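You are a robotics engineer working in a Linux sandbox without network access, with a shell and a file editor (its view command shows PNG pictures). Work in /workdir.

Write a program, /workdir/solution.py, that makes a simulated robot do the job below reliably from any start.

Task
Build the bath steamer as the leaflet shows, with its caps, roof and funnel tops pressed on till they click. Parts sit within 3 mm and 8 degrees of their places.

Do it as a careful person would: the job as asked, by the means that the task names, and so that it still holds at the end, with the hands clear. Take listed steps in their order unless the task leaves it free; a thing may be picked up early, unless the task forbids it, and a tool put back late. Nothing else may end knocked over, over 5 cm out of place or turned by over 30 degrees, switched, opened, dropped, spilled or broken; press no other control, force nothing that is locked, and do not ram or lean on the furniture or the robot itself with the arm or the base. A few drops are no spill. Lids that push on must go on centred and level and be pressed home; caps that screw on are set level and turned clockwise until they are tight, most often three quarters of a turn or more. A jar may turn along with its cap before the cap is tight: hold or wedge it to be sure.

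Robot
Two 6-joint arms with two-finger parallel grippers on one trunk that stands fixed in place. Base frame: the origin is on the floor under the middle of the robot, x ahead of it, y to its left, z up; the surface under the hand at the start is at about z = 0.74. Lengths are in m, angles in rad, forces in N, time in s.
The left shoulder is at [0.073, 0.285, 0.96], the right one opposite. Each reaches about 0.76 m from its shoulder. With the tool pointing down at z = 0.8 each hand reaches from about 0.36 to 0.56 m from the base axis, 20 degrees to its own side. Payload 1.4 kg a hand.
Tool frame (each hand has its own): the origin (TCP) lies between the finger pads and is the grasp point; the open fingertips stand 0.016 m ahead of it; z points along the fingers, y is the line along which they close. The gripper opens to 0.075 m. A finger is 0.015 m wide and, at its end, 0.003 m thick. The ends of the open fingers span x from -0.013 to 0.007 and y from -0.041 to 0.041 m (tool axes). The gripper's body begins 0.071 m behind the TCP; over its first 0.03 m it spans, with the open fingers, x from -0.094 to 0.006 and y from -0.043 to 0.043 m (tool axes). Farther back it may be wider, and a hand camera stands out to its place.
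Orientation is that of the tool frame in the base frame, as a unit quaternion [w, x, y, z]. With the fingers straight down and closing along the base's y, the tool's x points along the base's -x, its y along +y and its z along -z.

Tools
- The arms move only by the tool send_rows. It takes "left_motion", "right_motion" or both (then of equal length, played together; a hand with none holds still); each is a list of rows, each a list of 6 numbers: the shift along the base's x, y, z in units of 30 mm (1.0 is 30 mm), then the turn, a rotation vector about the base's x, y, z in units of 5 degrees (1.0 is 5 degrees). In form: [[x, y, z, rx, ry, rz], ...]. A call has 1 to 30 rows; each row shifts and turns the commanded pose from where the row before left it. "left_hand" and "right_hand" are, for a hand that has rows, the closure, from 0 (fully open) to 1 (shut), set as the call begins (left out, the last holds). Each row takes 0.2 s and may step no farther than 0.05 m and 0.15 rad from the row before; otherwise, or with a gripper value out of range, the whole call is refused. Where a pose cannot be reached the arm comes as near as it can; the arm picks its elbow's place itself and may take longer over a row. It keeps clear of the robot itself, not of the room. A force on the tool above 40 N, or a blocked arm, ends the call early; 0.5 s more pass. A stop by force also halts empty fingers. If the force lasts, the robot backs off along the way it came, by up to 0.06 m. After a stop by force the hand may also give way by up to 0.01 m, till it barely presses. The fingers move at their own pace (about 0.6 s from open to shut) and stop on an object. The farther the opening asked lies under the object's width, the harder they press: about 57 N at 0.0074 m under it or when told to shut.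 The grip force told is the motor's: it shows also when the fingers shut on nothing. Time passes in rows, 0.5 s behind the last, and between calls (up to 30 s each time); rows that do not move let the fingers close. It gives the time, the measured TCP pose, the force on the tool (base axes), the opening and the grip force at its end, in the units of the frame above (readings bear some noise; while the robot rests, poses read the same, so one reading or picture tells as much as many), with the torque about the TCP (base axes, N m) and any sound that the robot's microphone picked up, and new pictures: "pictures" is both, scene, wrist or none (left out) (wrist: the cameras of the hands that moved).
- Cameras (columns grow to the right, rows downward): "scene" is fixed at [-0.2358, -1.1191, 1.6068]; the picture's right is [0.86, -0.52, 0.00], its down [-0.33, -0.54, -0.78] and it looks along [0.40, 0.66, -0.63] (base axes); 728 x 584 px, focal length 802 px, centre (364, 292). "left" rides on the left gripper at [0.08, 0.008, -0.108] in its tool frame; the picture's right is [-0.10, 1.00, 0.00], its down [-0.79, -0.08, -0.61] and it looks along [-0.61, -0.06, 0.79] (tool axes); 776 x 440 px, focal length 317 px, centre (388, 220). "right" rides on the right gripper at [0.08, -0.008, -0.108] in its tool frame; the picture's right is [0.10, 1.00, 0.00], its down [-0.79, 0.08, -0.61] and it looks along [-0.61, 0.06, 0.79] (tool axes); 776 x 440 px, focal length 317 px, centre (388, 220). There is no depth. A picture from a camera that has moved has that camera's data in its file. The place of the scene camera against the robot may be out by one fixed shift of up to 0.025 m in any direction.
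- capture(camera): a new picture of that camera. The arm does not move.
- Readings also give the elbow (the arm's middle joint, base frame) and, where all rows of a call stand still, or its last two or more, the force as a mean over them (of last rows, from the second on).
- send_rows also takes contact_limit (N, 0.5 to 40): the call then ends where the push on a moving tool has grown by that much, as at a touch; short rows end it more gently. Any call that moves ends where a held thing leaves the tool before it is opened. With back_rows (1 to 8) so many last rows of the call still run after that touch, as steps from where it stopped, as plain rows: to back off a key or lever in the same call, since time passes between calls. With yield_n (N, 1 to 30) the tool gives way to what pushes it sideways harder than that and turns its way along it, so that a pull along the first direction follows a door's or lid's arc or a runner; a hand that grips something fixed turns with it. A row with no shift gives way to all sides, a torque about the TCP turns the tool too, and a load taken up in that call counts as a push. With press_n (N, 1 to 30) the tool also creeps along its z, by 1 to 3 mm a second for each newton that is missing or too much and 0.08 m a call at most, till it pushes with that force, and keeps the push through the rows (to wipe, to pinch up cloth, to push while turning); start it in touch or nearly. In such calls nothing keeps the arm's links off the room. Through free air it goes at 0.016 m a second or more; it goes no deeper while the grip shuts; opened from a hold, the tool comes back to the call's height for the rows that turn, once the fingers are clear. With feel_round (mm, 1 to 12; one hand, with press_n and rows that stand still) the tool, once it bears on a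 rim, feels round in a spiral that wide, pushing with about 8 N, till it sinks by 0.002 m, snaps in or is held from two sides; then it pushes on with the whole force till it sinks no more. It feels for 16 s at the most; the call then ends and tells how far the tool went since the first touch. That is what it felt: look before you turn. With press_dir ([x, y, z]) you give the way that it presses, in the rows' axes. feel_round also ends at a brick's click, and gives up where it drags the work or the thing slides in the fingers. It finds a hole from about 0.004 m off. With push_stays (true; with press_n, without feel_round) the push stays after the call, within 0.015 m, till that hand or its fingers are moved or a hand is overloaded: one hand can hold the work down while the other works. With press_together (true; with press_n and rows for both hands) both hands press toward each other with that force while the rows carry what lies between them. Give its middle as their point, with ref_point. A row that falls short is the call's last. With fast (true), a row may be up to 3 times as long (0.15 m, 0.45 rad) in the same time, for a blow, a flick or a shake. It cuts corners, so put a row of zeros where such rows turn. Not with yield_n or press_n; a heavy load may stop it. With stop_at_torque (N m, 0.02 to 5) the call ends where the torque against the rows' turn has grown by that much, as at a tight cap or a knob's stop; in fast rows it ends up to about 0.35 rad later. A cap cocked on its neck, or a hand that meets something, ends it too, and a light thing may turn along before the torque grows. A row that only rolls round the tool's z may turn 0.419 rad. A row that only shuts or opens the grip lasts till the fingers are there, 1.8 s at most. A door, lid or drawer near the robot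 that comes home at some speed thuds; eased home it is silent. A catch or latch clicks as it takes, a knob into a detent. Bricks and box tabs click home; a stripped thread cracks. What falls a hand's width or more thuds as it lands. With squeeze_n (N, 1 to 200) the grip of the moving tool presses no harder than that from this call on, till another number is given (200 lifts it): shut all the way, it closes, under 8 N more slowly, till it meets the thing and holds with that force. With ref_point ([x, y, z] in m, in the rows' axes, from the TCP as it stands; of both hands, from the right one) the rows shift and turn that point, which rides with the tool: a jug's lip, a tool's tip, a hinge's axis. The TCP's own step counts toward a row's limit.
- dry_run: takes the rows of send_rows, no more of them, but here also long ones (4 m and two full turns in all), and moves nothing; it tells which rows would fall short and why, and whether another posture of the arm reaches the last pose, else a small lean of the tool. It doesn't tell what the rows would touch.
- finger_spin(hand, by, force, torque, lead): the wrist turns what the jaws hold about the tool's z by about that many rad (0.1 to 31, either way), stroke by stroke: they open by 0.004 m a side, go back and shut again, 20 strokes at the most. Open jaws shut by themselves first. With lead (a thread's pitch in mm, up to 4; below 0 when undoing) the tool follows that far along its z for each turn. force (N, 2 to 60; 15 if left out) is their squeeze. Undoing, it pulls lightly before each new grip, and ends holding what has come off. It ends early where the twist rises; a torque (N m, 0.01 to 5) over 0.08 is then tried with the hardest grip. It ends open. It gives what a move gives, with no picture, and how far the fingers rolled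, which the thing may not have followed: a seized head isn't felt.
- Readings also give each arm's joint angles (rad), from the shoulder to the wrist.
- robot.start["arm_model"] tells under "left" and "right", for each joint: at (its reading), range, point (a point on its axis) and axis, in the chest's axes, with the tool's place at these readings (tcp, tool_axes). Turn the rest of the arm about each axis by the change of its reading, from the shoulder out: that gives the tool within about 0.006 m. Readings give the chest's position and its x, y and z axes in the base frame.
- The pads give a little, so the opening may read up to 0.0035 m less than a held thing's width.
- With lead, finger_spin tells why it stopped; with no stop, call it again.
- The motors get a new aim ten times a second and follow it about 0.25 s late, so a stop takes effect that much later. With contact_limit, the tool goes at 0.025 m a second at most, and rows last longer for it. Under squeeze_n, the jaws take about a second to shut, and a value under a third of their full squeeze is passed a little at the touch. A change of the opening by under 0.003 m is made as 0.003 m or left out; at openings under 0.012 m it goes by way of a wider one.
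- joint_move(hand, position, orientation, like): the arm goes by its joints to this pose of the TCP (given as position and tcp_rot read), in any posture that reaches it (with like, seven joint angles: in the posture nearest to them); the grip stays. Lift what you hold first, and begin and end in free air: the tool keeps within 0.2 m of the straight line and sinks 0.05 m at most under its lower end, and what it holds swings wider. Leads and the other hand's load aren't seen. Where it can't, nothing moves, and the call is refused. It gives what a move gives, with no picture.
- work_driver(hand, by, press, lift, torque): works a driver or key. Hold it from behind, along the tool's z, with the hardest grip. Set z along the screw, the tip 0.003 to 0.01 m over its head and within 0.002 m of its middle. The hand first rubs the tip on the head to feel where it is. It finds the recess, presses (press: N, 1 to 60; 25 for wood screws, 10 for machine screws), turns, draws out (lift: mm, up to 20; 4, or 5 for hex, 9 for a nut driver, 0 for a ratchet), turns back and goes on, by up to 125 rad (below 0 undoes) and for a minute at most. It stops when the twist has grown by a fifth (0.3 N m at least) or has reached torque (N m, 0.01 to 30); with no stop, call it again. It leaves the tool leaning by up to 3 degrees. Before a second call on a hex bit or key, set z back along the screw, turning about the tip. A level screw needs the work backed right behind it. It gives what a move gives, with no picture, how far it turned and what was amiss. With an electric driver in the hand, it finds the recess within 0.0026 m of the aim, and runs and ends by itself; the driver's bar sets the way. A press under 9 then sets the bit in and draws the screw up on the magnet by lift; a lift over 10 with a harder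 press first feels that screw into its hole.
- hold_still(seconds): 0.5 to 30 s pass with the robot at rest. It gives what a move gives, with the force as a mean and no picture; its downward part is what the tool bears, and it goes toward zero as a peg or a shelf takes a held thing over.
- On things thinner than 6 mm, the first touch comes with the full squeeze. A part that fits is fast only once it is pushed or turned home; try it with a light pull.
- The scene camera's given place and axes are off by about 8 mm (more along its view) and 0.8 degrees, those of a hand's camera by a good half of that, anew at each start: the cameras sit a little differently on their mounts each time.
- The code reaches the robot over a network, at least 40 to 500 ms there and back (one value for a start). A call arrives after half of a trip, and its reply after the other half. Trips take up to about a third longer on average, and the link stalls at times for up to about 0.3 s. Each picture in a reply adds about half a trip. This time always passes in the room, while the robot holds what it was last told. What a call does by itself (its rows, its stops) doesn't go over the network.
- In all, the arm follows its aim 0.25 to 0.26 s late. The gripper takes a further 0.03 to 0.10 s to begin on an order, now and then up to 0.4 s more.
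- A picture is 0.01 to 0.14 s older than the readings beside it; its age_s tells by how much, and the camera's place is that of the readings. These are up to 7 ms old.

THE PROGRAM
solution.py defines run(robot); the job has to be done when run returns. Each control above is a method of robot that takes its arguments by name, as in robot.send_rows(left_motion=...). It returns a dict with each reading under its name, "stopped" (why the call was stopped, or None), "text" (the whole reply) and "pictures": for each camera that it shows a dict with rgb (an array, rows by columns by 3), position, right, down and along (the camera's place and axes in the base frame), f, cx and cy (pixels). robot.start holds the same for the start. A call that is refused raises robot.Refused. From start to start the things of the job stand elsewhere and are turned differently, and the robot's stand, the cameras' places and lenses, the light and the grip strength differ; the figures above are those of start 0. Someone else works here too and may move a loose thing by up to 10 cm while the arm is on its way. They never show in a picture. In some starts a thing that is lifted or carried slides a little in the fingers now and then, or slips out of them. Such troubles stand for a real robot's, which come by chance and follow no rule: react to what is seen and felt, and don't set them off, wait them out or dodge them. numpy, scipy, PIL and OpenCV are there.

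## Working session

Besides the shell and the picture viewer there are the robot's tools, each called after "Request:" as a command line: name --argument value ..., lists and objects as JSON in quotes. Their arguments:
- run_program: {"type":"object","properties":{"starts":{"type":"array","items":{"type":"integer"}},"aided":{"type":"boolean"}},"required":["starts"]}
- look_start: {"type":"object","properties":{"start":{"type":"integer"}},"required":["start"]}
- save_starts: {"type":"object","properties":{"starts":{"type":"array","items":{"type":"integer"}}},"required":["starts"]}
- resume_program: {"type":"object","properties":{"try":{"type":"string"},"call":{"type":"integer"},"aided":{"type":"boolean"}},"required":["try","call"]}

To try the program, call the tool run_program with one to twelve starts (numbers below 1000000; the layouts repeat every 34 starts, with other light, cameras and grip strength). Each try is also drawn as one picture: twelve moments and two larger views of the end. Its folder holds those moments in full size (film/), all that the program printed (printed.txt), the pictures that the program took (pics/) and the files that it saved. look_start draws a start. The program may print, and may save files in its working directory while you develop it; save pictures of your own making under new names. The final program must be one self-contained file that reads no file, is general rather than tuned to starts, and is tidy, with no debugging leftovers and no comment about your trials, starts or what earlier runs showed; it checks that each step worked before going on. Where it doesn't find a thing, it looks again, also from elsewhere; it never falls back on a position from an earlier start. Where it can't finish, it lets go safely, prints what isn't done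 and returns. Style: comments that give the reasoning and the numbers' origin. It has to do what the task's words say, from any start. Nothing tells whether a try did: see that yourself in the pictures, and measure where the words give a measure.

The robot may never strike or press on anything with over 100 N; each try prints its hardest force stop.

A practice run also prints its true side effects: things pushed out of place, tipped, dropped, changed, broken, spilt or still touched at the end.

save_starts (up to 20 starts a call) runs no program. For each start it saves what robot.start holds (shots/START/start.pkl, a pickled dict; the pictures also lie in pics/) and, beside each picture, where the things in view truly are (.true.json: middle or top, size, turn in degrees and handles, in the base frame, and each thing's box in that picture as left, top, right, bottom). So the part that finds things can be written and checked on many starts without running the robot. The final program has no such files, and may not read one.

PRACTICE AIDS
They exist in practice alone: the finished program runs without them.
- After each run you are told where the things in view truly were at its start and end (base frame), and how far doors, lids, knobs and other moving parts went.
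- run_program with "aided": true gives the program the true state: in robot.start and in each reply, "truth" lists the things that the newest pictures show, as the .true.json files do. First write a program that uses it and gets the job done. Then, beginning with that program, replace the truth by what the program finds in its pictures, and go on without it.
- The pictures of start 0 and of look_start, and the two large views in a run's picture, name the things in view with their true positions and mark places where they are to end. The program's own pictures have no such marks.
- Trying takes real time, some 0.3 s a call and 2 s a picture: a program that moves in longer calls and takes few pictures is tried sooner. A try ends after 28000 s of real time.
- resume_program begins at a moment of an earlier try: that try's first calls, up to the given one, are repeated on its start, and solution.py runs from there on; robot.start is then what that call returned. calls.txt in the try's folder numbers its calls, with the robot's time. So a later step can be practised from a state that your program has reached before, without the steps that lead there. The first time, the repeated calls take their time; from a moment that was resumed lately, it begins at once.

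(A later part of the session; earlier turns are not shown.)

Request:
run_program --starts '[300,301,302,303,304,305,306,307,308,309,310,311]'

```text
start 300: the program ran to its end; ended at 1019 s after 514 calls; force stops 0; side effects: none; picture: runs/039_start300/film.png
truly, at the start (base frame, m): steamer hull middle [0.449, -0.137, 0.806], turned -90.0 degrees; paddle wheel middle [0.533, 0.177, 0.766], turned -57.0 degrees; saloon middle [0.469, 0.39, 0.755], turned -1.0 degrees; upper deck middle [0.333, 0.141, 0.753], turned -83.0 degrees; wheelhouse middle [0.259, 0.13, 0.757], turned 93.0 degrees; lifebuoy middle [0.459, 0.073, 0.745], turned -111.0 degrees; red funnel ring middle [0.327, -0.328, 0.748], turned 155.0 degrees; blue funnel ring middle [0.445, -0.457, 0.748], turned -37.0 degrees; white funnel ring middle [0.318, -0.584, 0.748], turned 103.0 degrees; white funnel ring middle [0.404, -0.513, 0.748], turned 77.0 degrees; blue funnel ring middle [0.345, -0.434, 0.748], turned 133.0 degrees; red funnel ring middle [0.292, -0.46, 0.748], turned -36.0 degrees; toy captain middle [0.601, -0.103, 0.763], turned -89.0 degrees; toy sailor middle [0.54, -0.33, 0.763], turned 118.0 degrees; mast middle [0.317, -0.024, 0.788], turned 88.0 degrees; bearing cap middle [0.341, -0.088, 0.746], turned -20.0 degrees
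truly, at the end (base frame, m): steamer hull middle [0.448, -0.136, 0.806], turned -91.0 degrees; paddle wheel middle [0.452, 0.015, 0.78], turned -91.0 degrees; saloon middle [0.448, -0.108, 0.791], turned -91.0 degrees; upper deck middle [0.449, -0.111, 0.819], turned -92.0 degrees; wheelhouse middle [0.447, -0.173, 0.832], turned 116.0 degrees; lifebuoy middle [0.45, -0.044, 0.82], turned -98.0 degrees; red funnel ring middle [0.449, -0.083, 0.823], turned -72.0 degrees; blue funnel ring middle [0.449, -0.083, 0.855], turned 70.0 degrees; white funnel ring middle [0.449, -0.083, 0.839], turned 67.0 degrees; white funnel ring middle [0.448, -0.133, 0.839], turned 172.0 degrees; blue funnel ring middle [0.448, -0.132, 0.823], turned -61.0 degrees; red funnel ring middle [0.448, -0.133, 0.855], turned 107.0 degrees; toy captain middle [0.423, -0.228, 0.799], turned -153.0 degrees; toy sailor middle [0.47, -0.228, 0.799], turned 37.0 degrees; mast middle [0.445, -0.259, 0.824], turned -91.0 degrees; bearing cap middle [0.489, 0.014, 0.792], turned -137.0 degrees

start 301: the program ran to its end; ended at 1197 s after 603 calls; force stops 0; side effects: none; picture: runs/039_start301/film.png
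truly, at the start (base frame, m): steamer hull middle [0.545, -0.16, 0.806], turned -91.0 degrees; paddle wheel middle [0.67, 0.171, 0.766], turned -82.0 degrees; saloon middle [0.689, 0.022, 0.755], turned -42.0 degrees; upper deck middle [0.418, -0.011, 0.753], turned -109.0 degrees; wheelhouse middle [0.728, -0.213, 0.757], turned -128.0 degrees; lifebuoy middle [0.446, -0.384, 0.745], turned -71.0 degrees; red funnel ring middle [0.453, -0.294, 0.748], turned 59.0 degrees; blue funnel ring middle [0.416, -0.464, 0.748], turned -167.0 degrees; white funnel ring middle [0.541, -0.501, 0.748], turned -54.0 degrees; white funnel ring middle [0.715, -0.341, 0.748], turned -112.0 degrees; blue funnel ring middle [0.391, -0.259, 0.748], turned 45.0 degrees; red funnel ring middle [0.648, -0.263, 0.748], turned -173.0 degrees; toy captain middle [0.481, -0.512, 0.763], turned 103.0 degrees; toy sailor middle [0.74, -0.51, 0.763], turned -20.0 degrees; mast middle [0.381, -0.144, 0.788], turned 36.0 degrees; bearing cap middle [0.529, 0.242, 0.746], turned -151.0 degrees
truly, at the end (base frame, m): steamer hull middle [0.547, -0.158, 0.806], turned -94.0 degrees; paddle wheel middle [0.558, -0.008, 0.78], turned -94.0 degrees; saloon middle [0.549, -0.13, 0.791], turned 85.0 degrees; upper deck middle [0.549, -0.133, 0.819], turned -95.0 degrees; wheelhouse middle [0.544, -0.196, 0.832], turned -77.0 degrees; lifebuoy middle [0.554, -0.067, 0.82], turned -167.0 degrees; red funnel ring middle [0.551, -0.105, 0.823], turned 145.0 degrees; blue funnel ring middle [0.547, -0.155, 0.823], turned 4.0 degrees; white funnel ring middle [0.552, -0.106, 0.839], turned -81.0 degrees; white funnel ring middle [0.547, -0.155, 0.839], turned -149.0 degrees; blue funnel ring middle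 [0.551, -0.106, 0.855], turned -37.0 degrees; red funnel ring middle [0.547, -0.155, 0.855], turned -106.0 degrees; toy captain middle [0.518, -0.249, 0.799], turned 171.0 degrees; toy sailor middle [0.564, -0.252, 0.799], turned 137.0 degrees; mast middle [0.539, -0.281, 0.824], turned -95.0 degrees; bearing cap middle [0.596, -0.01, 0.792], turned -136.0 degrees
Setback: the red ring isn't where it was.

start 302: the program ran to its end; ended at 971 s after 512 calls; force stops 0; side effects: none; picture: runs/039_start302/film.png
truly, at the start (base frame, m): steamer hull middle [0.433, -0.108, 0.806], turned -96.0 degrees; paddle wheel middle [0.557, 0.222, 0.766], turned 16.0 degrees; saloon middle [0.48, 0.341, 0.755], turned 9.0 degrees; upper deck middle [0.282, 0.028, 0.753], turned 100.0 degrees; wheelhouse middle [0.3, -0.257, 0.757], turned -75.0 degrees; lifebuoy middle [0.277, -0.46, 0.745], turned -88.0 degrees; red funnel ring middle [0.592, -0.048, 0.748], turned 146.0 degrees; blue funnel ring middle [0.505, -0.519, 0.748], turned -140.0 degrees; white funnel ring middle [0.224, -0.449, 0.748], turned -99.0 degrees; white funnel ring middle [0.607, -0.362, 0.748], turned 143.0 degrees; blue funnel ring middle [0.331, -0.111, 0.748], turned -105.0 degrees; red funnel ring middle [0.466, -0.375, 0.748], turned -13.0 degrees; toy captain middle [0.237, -0.231, 0.763], turned -105.0 degrees; toy sailor middle [0.347, -0.406, 0.763], turned -136.0 degrees; mast middle [0.536, -0.318, 0.788], turned 4.0 degrees; bearing cap middle [0.445, 0.178, 0.746], turned -172.0 degrees
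truly, at the end (base frame, m): steamer hull middle [0.434, -0.107, 0.806], turned -96.0 degrees; paddle wheel middle [0.45, 0.043, 0.78], turned -96.0 degrees; saloon middle [0.437, -0.079, 0.791], turned -96.0 degrees; upper deck middle [0.437, -0.082, 0.819], turned -96.0 degrees; wheelhouse middle [0.43, -0.146, 0.832], turned -96.0 degrees; lifebuoy middle [0.443, -0.015, 0.82], turned -50.0 degrees; red funnel ring middle [0.434, -0.104, 0.855], turned 90.0 degrees; blue funnel ring middle [0.439, -0.054, 0.855], turned -6.0 degrees; white funnel ring middle [0.44, -0.054, 0.839], turned 8.0 degrees; white funnel ring middle [0.434, -0.104, 0.839], turned 124.0 degrees; blue funnel ring middle [0.435, -0.104, 0.823], turned 152.0 degrees; red funnel ring middle [0.439, -0.054, 0.823], turned 172.0 degrees; toy captain middle [0.401, -0.197, 0.799], turned -67.0 degrees; toy sailor middle [0.446, -0.201, 0.799], turned -175.0 degrees; mast middle [0.42, -0.229, 0.824], turned -96.0 degrees; bearing cap middle [0.412, 0.047, 0.792], turned 108.0 degrees

start 303: the program ran to its end; ended at 1259 s after 619 calls; force stops 0; side effects: none; picture: runs/039_start303/film.png
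truly, at the start (base frame, m): steamer hull middle [0.453, -0.098, 0.806], turned -89.0 degrees; paddle wheel middle [0.589, 0.048, 0.766], turned -180.0 degrees; saloon middle [0.56, 0.216, 0.755], turned 85.0 degrees; upper deck middle [0.31, 0.214, 0.753], turned 78.0 degrees; wheelhouse middle [0.326, -0.328, 0.757], turned 63.0 degrees; lifebuoy middle [0.331, 0.052, 0.745], turned 88.0 degrees; red funnel ring middle [0.475, -0.372, 0.748], turned 60.0 degrees; blue funnel ring middle [0.576, -0.307, 0.748], turned 29.0 degrees; white funnel ring middle [0.408, -0.34, 0.748], turned -132.0 degrees; white funnel ring middle [0.302, -0.413, 0.748], turned 26.0 degrees; blue funnel ring middle [0.271, -0.346, 0.748], turned -73.0 degrees; red funnel ring middle [0.316, -0.267, 0.748], turned -69.0 degrees; toy captain middle [0.57, -0.177, 0.763], turned -51.0 degrees; toy sailor middle [0.731, -0.373, 0.763], turned 158.0 degrees; mast middle [0.383, -0.554, 0.788], turned -179.0 degrees; bearing cap middle [0.294, -0.07, 0.746], turned -71.0 degrees
truly, at the end (base frame, m): steamer hull middle [0.453, -0.097, 0.806], turned -90.0 degrees; paddle wheel middle [0.452, 0.054, 0.78], turned 90.0 degrees; upper deck middle [0.453, -0.073, 0.819], turned -91.0 degrees; wheelhouse middle [0.451, -0.136, 0.832], turned -53.0 degrees; lifebuoy middle [0.454, -0.006, 0.82], turned 138.0 degrees; red funnel ring middle [0.453, -0.045, 0.823], turned 142.0 degrees; blue funnel ring middle [0.453, -0.045, 0.855], turned 115.0 degrees; white funnel ring middle [0.453, -0.045, 0.839], turned -179.0 degrees; white funnel ring middle [0.452, -0.095, 0.839], turned 176.0 degrees; blue funnel ring middle [0.452, -0.094, 0.823], turned 78.0 degrees; red funnel ring middle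 [0.453, -0.095, 0.855], turned 25.0 degrees; toy sailor middle [0.476, -0.19, 0.799], turned -85.0 degrees; mast middle [0.453, -0.22, 0.824], turned -89.0 degrees; bearing cap middle [0.415, 0.053, 0.792], turned -161.0 degrees; bearing cap middle [0.491, 0.054, 0.792], turned 14.0 degrees; wheelhouse roof middle [0.451, -0.136, 0.851], turned -112.0 degrees
Setback: the saloon slipped out of the fingers.

start 304: the program ran to its end; ended at 1250 s after 534 calls; force stops 0; side effects: none; picture: runs/039_start304/film.png
truly, at the start (base frame, m): steamer hull middle [0.453, -0.208, 0.806], turned -90.0 degrees; paddle wheel middle [0.454, 0.069, 0.766], turned -116.0 degrees; saloon middle [0.682, 0.153, 0.755], turned -150.0 degrees; upper deck middle [0.3, -0.034, 0.753], turned 128.0 degrees; wheelhouse middle [0.563, -0.124, 0.757], turned 68.0 degrees; lifebuoy middle [0.542, -0.274, 0.745], turned -8.0 degrees; red funnel ring middle [0.325, -0.56, 0.748], turned 83.0 degrees; blue funnel ring middle [0.402, -0.608, 0.748], turned 112.0 degrees; white funnel ring middle [0.342, -0.386, 0.748], turned -28.0 degrees; white funnel ring middle [0.455, -0.652, 0.748], turned -49.0 degrees; blue funnel ring middle [0.549, -0.361, 0.748], turned 32.0 degrees; red funnel ring middle [0.278, -0.418, 0.748], turned 78.0 degrees; toy captain middle [0.389, -0.468, 0.763], turned 161.0 degrees; toy sailor middle [0.321, -0.33, 0.763], turned 114.0 degrees; mast middle [0.477, -0.528, 0.788], turned 108.0 degrees; bearing cap middle [0.603, 0.008, 0.746], turned 12.0 degrees
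truly, at the end (base frame, m): steamer hull middle [0.449, -0.206, 0.806], turned -95.0 degrees; paddle wheel middle [0.463, -0.056, 0.78], turned -95.0 degrees; saloon middle [0.451, -0.177, 0.791], turned 83.0 degrees; upper deck middle [0.451, -0.18, 0.819], turned -97.0 degrees; wheelhouse middle [0.444, -0.243, 0.832], turned 172.0 degrees; lifebuoy middle [0.458, -0.114, 0.82], turned 49.0 degrees; red funnel ring middle [0.448, -0.202, 0.855], turned -138.0 degrees; white funnel ring middle [0.454, -0.152, 0.839], turned 104.0 degrees; blue funnel ring middle [0.448, -0.202, 0.823], turned -22.0 degrees; red funnel ring middle [0.454, -0.152, 0.823], turned -97.0 degrees; toy captain middle [0.417, -0.295, 0.799], turned 81.0 degrees; toy sailor middle [0.463, -0.299, 0.799], turned 104.0 degrees; mast middle [0.437, -0.328, 0.824], turned -93.0 degrees; bearing cap middle [0.425, -0.052, 0.792], turned 34.0 degrees; bearing cap middle [0.501, -0.059, 0.792], turned 132.0 degrees; wheelhouse roof middle [0.444, -0.243, 0.851], turned 138.0 degrees
Setback: the red ring slipped out of the fingers.

start 305: the program ran to its end; ended at 1130 s after 616 calls; force stops 0; side effects: none; picture: runs/039_start305/film.png
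truly, at the start (base frame, m): steamer hull middle [0.553, -0.208, 0.806], turned -90.0 degrees; paddle wheel middle [0.504, 0.05, 0.766], turned 172.0 degrees; saloon middle [0.623, 0.293, 0.755], turned -132.0 degrees; upper deck middle [0.397, 0.001, 0.753], turned 77.0 degrees; wheelhouse middle [0.375, -0.428, 0.757], turned -15.0 degrees; lifebuoy middle [0.5, -0.429, 0.745], turned 2.0 degrees; red funnel ring middle [0.415, -0.153, 0.748], turned -38.0 degrees; blue funnel ring middle [0.463, -0.575, 0.748], turned -22.0 degrees; white funnel ring middle [0.705, -0.353, 0.748], turned -107.0 degrees; white funnel ring middle [0.377, -0.306, 0.748], turned -110.0 degrees; blue funnel ring middle [0.452, -0.355, 0.748], turned -6.0 degrees; red funnel ring middle [0.56, -0.428, 0.748], turned 23.0 degrees; toy captain middle [0.44, -0.228, 0.763], turned -153.0 degrees; toy sailor middle [0.473, -0.18, 0.763], turned -13.0 degrees; mast middle [0.585, -0.497, 0.788], turned -20.0 degrees; bearing cap middle [0.666, -0.058, 0.746], turned 51.0 degrees
truly, at the end (base frame, m): steamer hull middle [0.545, -0.203, 0.806], turned -96.0 degrees; paddle wheel middle [0.561, -0.054, 0.78], turned 84.0 degrees; saloon middle [0.549, -0.176, 0.791], turned 84.0 degrees; upper deck middle [0.548, -0.178, 0.819], turned -95.0 degrees; wheelhouse middle [0.543, -0.241, 0.832], turned -161.0 degrees; lifebuoy middle [0.555, -0.111, 0.82], turned -106.0 degrees; red funnel ring middle [0.551, -0.15, 0.823], turned 9.0 degrees; blue funnel ring middle [0.551, -0.151, 0.855], turned -34.0 degrees; white funnel ring middle [0.546, -0.2, 0.839], turned -103.0 degrees; white funnel ring middle [0.551, -0.15, 0.839], turned -175.0 degrees; red funnel ring middle [0.546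, -0.2, 0.855], turned -6.0 degrees; toy captain middle [0.513, -0.293, 0.799], turned -115.0 degrees; toy sailor middle [0.559, -0.297, 0.799], turned -77.0 degrees; mast middle [0.532, -0.325, 0.824], turned -95.0 degrees; bearing cap middle [0.524, -0.049, 0.792], turned 23.0 degrees; bearing cap middle [0.599, -0.057, 0.792], turned -79.0 degrees
Setback: the blue ring isn't where it was.

start 306: the program ran to its end; ended at 1098 s after 555 calls; force stops 0; side effects: none; picture: runs/039_start306/film.png
truly, at the start (base frame, m): steamer hull middle [0.371, -0.192, 0.806], turned -91.0 degrees; paddle wheel middle [0.3, 0.052, 0.766], turned -79.0 degrees; saloon middle [0.51, 0.072, 0.755], turned -103.0 degrees; upper deck middle [0.285, 0.21, 0.753], turned 140.0 degrees; wheelhouse middle [0.265, -0.218, 0.757], turned 24.0 degrees; lifebuoy middle [0.481, -0.363, 0.745], turned -177.0 degrees; red funnel ring middle [0.212, -0.296, 0.748], turned 99.0 degrees; blue funnel ring middle [0.273, -0.401, 0.748], turned -9.0 degrees; white funnel ring middle [0.468, -0.064, 0.748], turned 37.0 degrees; white funnel ring middle [0.293, -0.494, 0.748], turned 63.0 degrees; blue funnel ring middle [0.569, -0.233, 0.748], turned 34.0 degrees; red funnel ring middle [0.492, -0.443, 0.748], turned -118.0 degrees; toy captain middle [0.194, -0.563, 0.763], turned 11.0 degrees; toy sailor middle [0.491, -0.284, 0.763], turned 21.0 degrees; mast middle [0.346, -0.494, 0.788], turned -87.0 degrees; bearing cap middle [0.404, 0.23, 0.746], turned 113.0 degrees
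truly, at the end (base frame, m): steamer hull middle [0.371, -0.191, 0.806], turned -91.0 degrees; paddle wheel middle [0.374, -0.041, 0.78], turned -91.0 degrees; saloon middle [0.371, -0.162, 0.791], turned -91.0 degrees; upper deck middle [0.372, -0.167, 0.819], turned -91.0 degrees; wheelhouse middle [0.37, -0.23, 0.832], turned -116.0 degrees; lifebuoy middle [0.373, -0.1, 0.82], turned -124.0 degrees; blue funnel ring middle [0.371, -0.188, 0.823], turned 139.0 degrees; red funnel ring middle [0.372, -0.138, 0.823], turned -47.0 degrees; toy captain middle [0.345, -0.283, 0.799], turned -18.0 degrees; toy sailor middle [0.392, -0.284, 0.799], turned -40.0 degrees; mast middle [0.368, -0.315, 0.824], turned -90.0 degrees; bearing cap middle [0.336, -0.039, 0.792], turned -40.0 degrees; wheelhouse roof middle [0.37, -0.23, 0.851], turned 157.0 degrees; funnel top middle [0.372, -0.138, 0.872], turned 76.0 degrees

start 307: the program ran to its end; ended at 1170 s after 513 calls; force stops 0; side effects: none; picture: runs/039_start307/film.png
truly, at the start (base frame, m): steamer hull middle [0.399, -0.069, 0.806], turned -92.0 degrees; paddle wheel middle [0.222, 0.067, 0.766], turned 180.0 degrees; saloon middle [0.487, 0.299, 0.755], turned 178.0 degrees; upper deck middle [0.294, 0.31, 0.753], turned 84.0 degrees; wheelhouse middle [0.311, 0.158, 0.757], turned 2.0 degrees; lifebuoy middle [0.514, -0.387, 0.745], turned -38.0 degrees; red funnel ring middle [0.307, -0.174, 0.748], turned 57.0 degrees; blue funnel ring middle [0.491, -0.217, 0.748], turned -94.0 degrees; white funnel ring middle [0.251, -0.217, 0.748], turned 116.0 degrees; white funnel ring middle [0.504, -0.109, 0.748], turned -3.0 degrees; blue funnel ring middle [0.234, -0.052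, 0.748], turned -99.0 degrees; red funnel ring middle [0.456, -0.267, 0.748], turned 81.0 degrees; toy captain middle [0.37, -0.282, 0.763], turned -151.0 degrees; toy sailor middle [0.302, -0.005, 0.763], turned -162.0 degrees; mast middle [0.5, -0.447, 0.788], turned 180.0 degrees; bearing cap middle [0.505, 0.223, 0.746], turned 149.0 degrees
truly, at the end (base frame, m): steamer hull middle [0.4, -0.068, 0.806], turned -92.0 degrees; paddle wheel middle [0.404, 0.082, 0.78], turned 88.0 degrees; saloon middle [0.401, -0.041, 0.791], turned 89.0 degrees; upper deck middle [0.401, -0.043, 0.819], turned -90.0 degrees; wheelhouse middle [0.4, -0.107, 0.832], turned 140.0 degrees; lifebuoy middle [0.401, 0.024, 0.82], turned -172.0 degrees; red funnel ring middle [0.4, -0.066, 0.855], turned -166.0 degrees; blue funnel ring middle [0.401, -0.065, 0.823], turned 19.0 degrees; white funnel ring middle [0.4, -0.065, 0.839], turned 24.0 degrees; white funnel ring middle [0.402, -0.015, 0.839], turned -90.0 degrees; blue funnel ring middle [0.402, -0.016, 0.855], turned -57.0 degrees; red funnel ring middle [0.402, -0.015, 0.823], turned -141.0 degrees; toy captain middle [0.375, -0.16, 0.799], turned 86.0 degrees; toy sailor middle [0.42, -0.161, 0.799], turned 59.0 degrees; mast middle [0.396, -0.191, 0.824], turned -91.0 degrees; bearing cap middle [0.367, 0.084, 0.792], turned -107.0 degrees
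Setback: the funnel top slipped out of the fingers.
Setback: the lifebuoy slipped out of the fingers.

start 308: the program ran to its end; ended at 1159 s after 584 calls; force stops 0; side effects: none; picture: runs/039_start308/film.png
truly, at the start (base frame, m): steamer hull middle [0.4, -0.128, 0.806], turned 91.0 degrees; paddle wheel middle [0.507, -0.171, 0.766], turned 167.0 degrees; saloon middle [0.522, 0.121, 0.755], turned 178.0 degrees; upper deck middle [0.31, 0.158, 0.753], turned 54.0 degrees; wheelhouse middle [0.502, -0.061, 0.757], turned -24.0 degrees; lifebuoy middle [0.335, -0.406, 0.745], turned 67.0 degrees; red funnel ring middle [0.422, -0.579, 0.748], turned 134.0 degrees; blue funnel ring middle [0.569, -0.356, 0.748], turned 164.0 degrees; white funnel ring middle [0.292, -0.303, 0.748], turned -8.0 degrees; white funnel ring middle [0.596, -0.282, 0.748], turned 42.0 degrees; blue funnel ring middle [0.268, -0.541, 0.748], turned -75.0 degrees; red funnel ring middle [0.675, -0.51, 0.748], turned -176.0 degrees; toy captain middle [0.517, -0.302, 0.763], turned 101.0 degrees; toy sailor middle [0.426, -0.372, 0.763], turned -80.0 degrees; mast middle [0.263, -0.142, 0.788], turned -65.0 degrees; bearing cap middle [0.469, 0.222, 0.746], turned -140.0 degrees
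truly, at the end (base frame, m): steamer hull middle [0.403, -0.126, 0.806], turned 90.0 degrees; paddle wheel middle [0.404, -0.277, 0.78], turned -90.0 degrees; saloon middle [0.403, -0.154, 0.791], turned 90.0 degrees; upper deck middle [0.403, -0.151, 0.819], turned 90.0 degrees; wheelhouse middle [0.403, -0.087, 0.832], turned 125.0 degrees; lifebuoy middle [0.404, -0.218, 0.82], turned -32.0 degrees; red funnel ring middle [0.403, -0.179, 0.823], turned -44.0 degrees; blue funnel ring middle [0.403, -0.179, 0.855], turned -136.0 degrees; white funnel ring middle [0.403, -0.179, 0.839], turned 8.0 degrees; white funnel ring middle [0.403, -0.13, 0.839], turned 67.0 degrees; blue funnel ring middle [0.403, -0.129, 0.823], turned 27.0 degrees; red funnel ring middle [0.403, -0.129, 0.855], turned -151.0 degrees; toy sailor middle [0.379, -0.034, 0.799], turned -168.0 degrees; mast middle [0.402, -0.003, 0.824], turned 89.0 degrees; bearing cap middle [0.365, -0.277, 0.792], turned -162.0 degrees; bearing cap middle [0.441, -0.277, 0.792], turned 12.0 degrees

start 309: the program ran to its end; ended at 1012 s after 532 calls; force stops 0; side effects: none; picture: runs/039_start309/film.png
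truly, at the start (base frame, m): steamer hull middle [0.512, -0.226, 0.806], turned -91.0 degrees; paddle wheel middle [0.508, 0.043, 0.766], turned -158.0 degrees; saloon middle [0.651, 0.09, 0.755], turned 179.0 degrees; upper deck middle [0.374, 0.149, 0.753], turned -120.0 degrees; wheelhouse middle [0.306, -0.075, 0.757], turned -37.0 degrees; lifebuoy middle [0.316, -0.291, 0.745], turned -64.0 degrees; red funnel ring middle [0.548, -0.557, 0.748], turned -85.0 degrees; blue funnel ring middle [0.481, -0.462, 0.748], turned -18.0 degrees; white funnel ring middle [0.488, -0.624, 0.748], turned -141.0 degrees; white funnel ring middle [0.325, -0.638, 0.748], turned -68.0 degrees; blue funnel ring middle [0.406, -0.198, 0.748], turned -56.0 degrees; red funnel ring middle [0.417, -0.635, 0.748], turned 174.0 degrees; toy captain middle [0.416, -0.443, 0.763], turned 21.0 degrees; toy sailor middle [0.346, -0.537, 0.763], turned -169.0 degrees; mast middle [0.368, -0.262, 0.788], turned -77.0 degrees; bearing cap middle [0.383, -0.074, 0.746], turned 180.0 degrees
truly, at the end (base frame, m): steamer hull middle [0.509, -0.226, 0.806], turned -94.0 degrees; paddle wheel middle [0.517, -0.075, 0.78], turned -94.0 degrees; saloon middle [0.511, -0.198, 0.791], turned -94.0 degrees; upper deck middle [0.511, -0.202, 0.819], turned -94.0 degrees; wheelhouse middle [0.507, -0.265, 0.832], turned 109.0 degrees; lifebuoy middle [0.514, -0.135, 0.82], turned -4.0 degrees; red funnel ring middle [0.509, -0.223, 0.855], turned -56.0 degrees; blue funnel ring middle [0.512, -0.173, 0.855], turned -45.0 degrees; white funnel ring middle [0.509, -0.223, 0.839], turned -108.0 degrees; white funnel ring middle [0.513, -0.173, 0.839], turned 5.0 degrees; red funnel ring middle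 [0.513, -0.173, 0.823], turned -34.0 degrees; toy captain middle [0.48, -0.316, 0.799], turned 101.0 degrees; toy sailor middle [0.526, -0.32, 0.799], turned 153.0 degrees; mast middle [0.501, -0.349, 0.824], turned -93.0 degrees; bearing cap middle [0.556, -0.077, 0.792], turned -176.0 degrees; bearing cap middle [0.48, -0.073, 0.792], turned 24.0 degrees
Setback: the saloon slipped out of the fingers.
Setback: the deck slipped out of the fingers.
Setback: the white ring isn't where it was.

start 310: the program ran to its end; ended at 1101 s after 560 calls; force stops 0; side effects: none; picture: runs/039_start310/film.png
truly, at the start (base frame, m): steamer hull middle [0.403, -0.058, 0.806], turned -90.0 degrees; paddle wheel middle [0.415, 0.198, 0.766], turned -12.0 degrees; saloon middle [0.545, 0.038, 0.755], turned 56.0 degrees; upper deck middle [0.309, 0.243, 0.753], turned -105.0 degrees; wheelhouse middle [0.241, -0.166, 0.757], turned -178.0 degrees; lifebuoy middle [0.313, -0.172, 0.745], turned 154.0 degrees; red funnel ring middle [0.595, -0.381, 0.748], turned 147.0 degrees; blue funnel ring middle [0.312, -0.265, 0.748], turned -8.0 degrees; white funnel ring middle [0.289, -0.095, 0.748], turned -49.0 degrees; white funnel ring middle [0.409, -0.322, 0.748], turned -26.0 degrees; blue funnel ring middle [0.305, -0.431, 0.748], turned 105.0 degrees; red funnel ring middle [0.234, -0.348, 0.748], turned 0.0 degrees; toy captain middle [0.506, -0.252, 0.763], turned -168.0 degrees; toy sailor middle [0.244, -0.228, 0.763], turned 48.0 degrees; mast middle [0.229, -0.398, 0.788], turned -151.0 degrees; bearing cap middle [0.531, 0.167, 0.746], turned -100.0 degrees
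truly, at the end (base frame, m): steamer hull middle [0.41, -0.077, 0.806], turned -89.0 degrees; paddle wheel middle [0.41, 0.073, 0.78], turned -90.0 degrees; saloon middle [0.41, -0.048, 0.791], turned 90.0 degrees; upper deck middle [0.41, -0.052, 0.819], turned -90.0 degrees; wheelhouse middle [0.41, -0.115, 0.832], turned -167.0 degrees; lifebuoy middle [0.41, 0.016, 0.82], turned 145.0 degrees; red funnel ring middle [0.41, -0.073, 0.855], turned 164.0 degrees; blue funnel ring middle [0.409, -0.023, 0.855], turned -111.0 degrees; white funnel ring middle [0.41, -0.023, 0.839], turned -16.0 degrees; white funnel ring middle [0.409, -0.073, 0.839], turned 93.0 degrees; blue funnel ring middle [0.409, -0.074, 0.823], turned -102.0 degrees; red funnel ring middle [0.409, -0.024, 0.823], turned 88.0 degrees; toy captain middle [0.388, -0.168, 0.799], turned -120.0 degrees; toy sailor middle [0.434, -0.168, 0.799], turned 144.0 degrees; mast middle [0.411, -0.2, 0.824], turned -87.0 degrees; bearing cap middle [0.446, 0.075, 0.792], turned 14.0 degrees

start 311: the program ran to its end; ended at 1158 s after 595 calls; force stops 0; side effects: none; picture: runs/039_start311/film.png
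truly, at the start (base frame, m): steamer hull middle [0.473, -0.176, 0.806], turned 163.0 degrees; paddle wheel middle [0.424, 0.216, 0.766], turned -37.0 degrees; saloon middle [0.654, 0.167, 0.755], turned -107.0 degrees; upper deck middle [0.381, 0.043, 0.753], turned -69.0 degrees; wheelhouse middle [0.259, -0.172, 0.757], turned 102.0 degrees; lifebuoy middle [0.269, -0.428, 0.745], turned -9.0 degrees; red funnel ring middle [0.525, -0.411, 0.748], turned 89.0 degrees; blue funnel ring middle [0.536, -0.691, 0.748], turned 133.0 degrees; white funnel ring middle [0.315, -0.633, 0.748], turned 57.0 degrees; white funnel ring middle [0.629, -0.305, 0.748], turned 121.0 degrees; blue funnel ring middle [0.45, -0.443, 0.748], turned -3.0 degrees; red funnel ring middle [0.379, -0.68, 0.748], turned 125.0 degrees; toy captain middle [0.582, -0.528, 0.763], turned 168.0 degrees; toy sailor middle [0.269, -0.017, 0.763], turned 156.0 degrees; mast middle [0.47, -0.403, 0.788], turned 175.0 degrees; bearing cap middle [0.554, -0.043, 0.746], turned -3.0 degrees
truly, at the end (base frame, m): steamer hull middle [0.445, -0.179, 0.806], turned 151.0 degrees; paddle wheel middle [0.577, -0.253, 0.78], turned -29.0 degrees; saloon middle [0.47, -0.193, 0.791], turned -29.0 degrees; upper deck middle [0.467, -0.191, 0.819], turned 150.0 degrees; wheelhouse middle [0.412, -0.16, 0.832], turned -37.0 degrees; lifebuoy middle [0.526, -0.224, 0.82], turned -83.0 degrees; red funnel ring middle [0.447, -0.181, 0.855], turned -167.0 degrees; blue funnel ring middle [0.491, -0.206, 0.855], turned -134.0 degrees; white funnel ring middle [0.491, -0.205, 0.839], turned 46.0 degrees; white funnel ring middle [0.448, -0.18, 0.839], turned -179.0 degrees; blue funnel ring middle [0.448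, -0.18, 0.823], turned -164.0 degrees; red funnel ring middle [0.492, -0.205, 0.823], turned -93.0 degrees; toy captain middle [0.376, -0.115, 0.799], turned 175.0 degrees; toy sailor middle [0.353, -0.154, 0.799], turned -35.0 degrees; mast middle [0.337, -0.118, 0.824], turned 151.0 degrees; bearing cap middle [0.595, -0.22, 0.792], turned 12.0 degrees
Setback: the deck isn't where it was.
```

```bash
cd /workdir && ls runs/039_start300 runs/039_start300/film | paste -s; head -3 runs/039_start300/calls.txt; grep -c -i "snap\|click" runs/039_start300/calls.txt; cat > endm.py <<'E'
import sys,glob,cv2,numpy as np
ims=[]
for d in sys.argv[1:]:
    fs=sorted(glob.glob(d+'/pics/*_left.png')+glob.glob(d+'/pics/*_right.png'))
    def red(f):
        i=cv2.imread(f).astype(int); return (i.max(2)-i.min(2)>55).sum()
    im=cv2.imread(max(fs[-3:],key=red))[::-1,::-1]; im=cv2.resize(im,None,fx=.66,fy=.66,interpolation=cv2.INTER_AREA)
    cv2.putText(im,d[-3:],(3,16),0,.6,(0,0,255),2); ims.append(im)
cv2.imwrite('/tmp/m.jpg',np.vstack([np.hstack(ims[i:i+3]) for i in range(0,len(ims),3)]))
E
python3 -c "
import cv2,glob
for f in sorted(glob.glob('/workdir/runs/039_start300/film/*'))[-3:]+['/workdir/runs/039_start300/film.png']: print(f,cv2.imread(f).shape)"
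```

```text
runs/039_start300:	calls.txt	film	film.png	pics	printed.txt	solution.py		runs/039_start300/film:	00_0s.png	01_30s.png	02_77s.png	03_134s.png	04_167s.png	05_245s.png	06_314s.png	07_444s.png	08_548s.png	09_679s.png	10_942s.png	11_1019s.png
1 3.9 s send_rows
2 10.4 s send_rows
3 16.5 s send_rows
0
/workdir/runs/039_start300/film/09_679s.png (400, 640, 3)
/workdir/runs/039_start300/film/10_942s.png (400, 640, 3)
/workdir/runs/039_start300/film/11_1019s.png (400, 640, 3)
/workdir/runs/039_start300/film.png (1000, 1280, 3)
```

View /workdir/runs/039_start303/film.png

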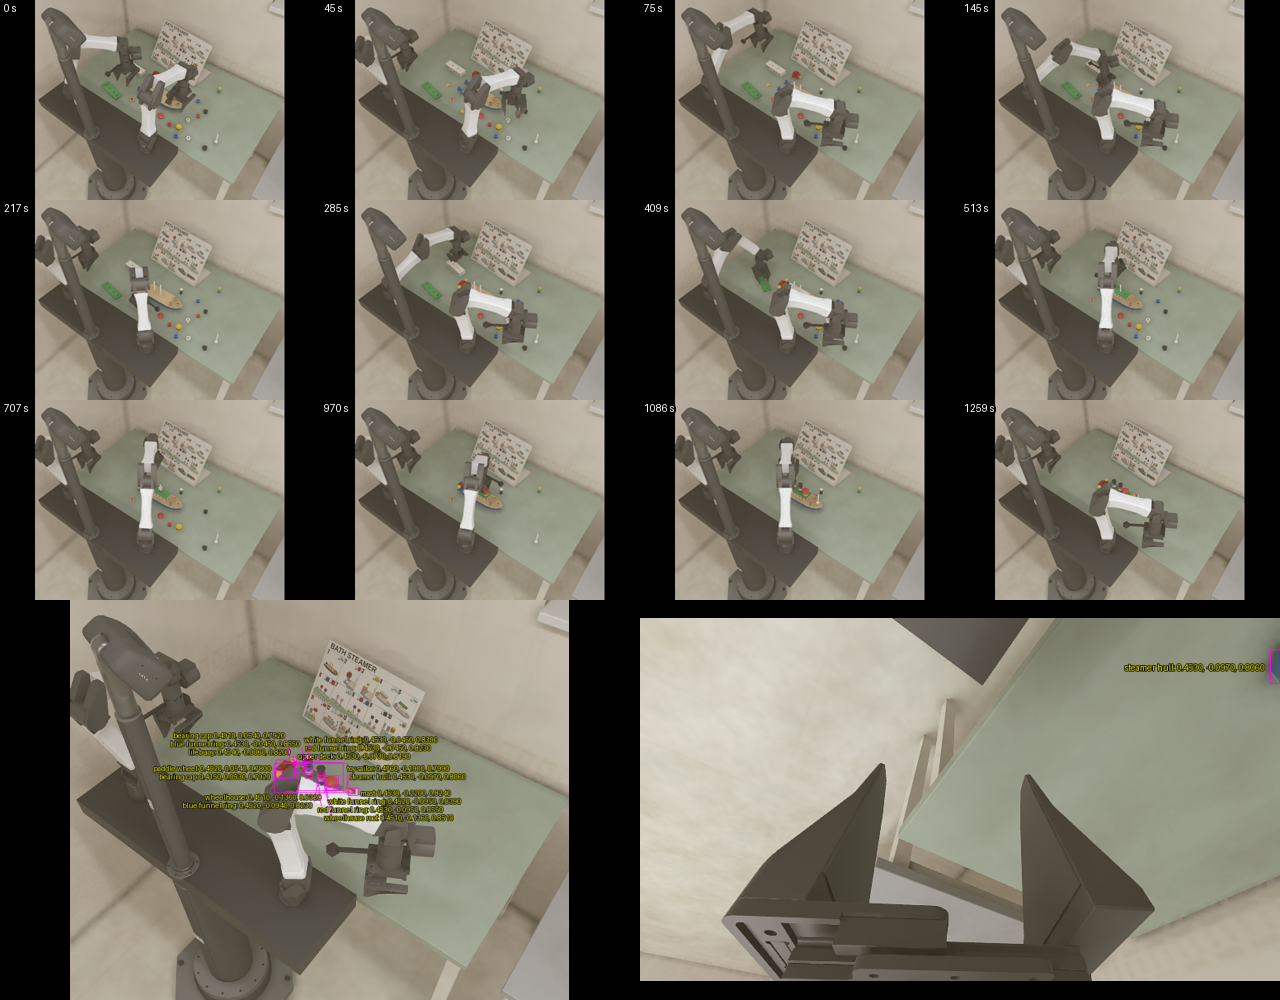

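```bash
cd /workdir && python3 endm.py runs/039_*
```

```text
(no output)
```

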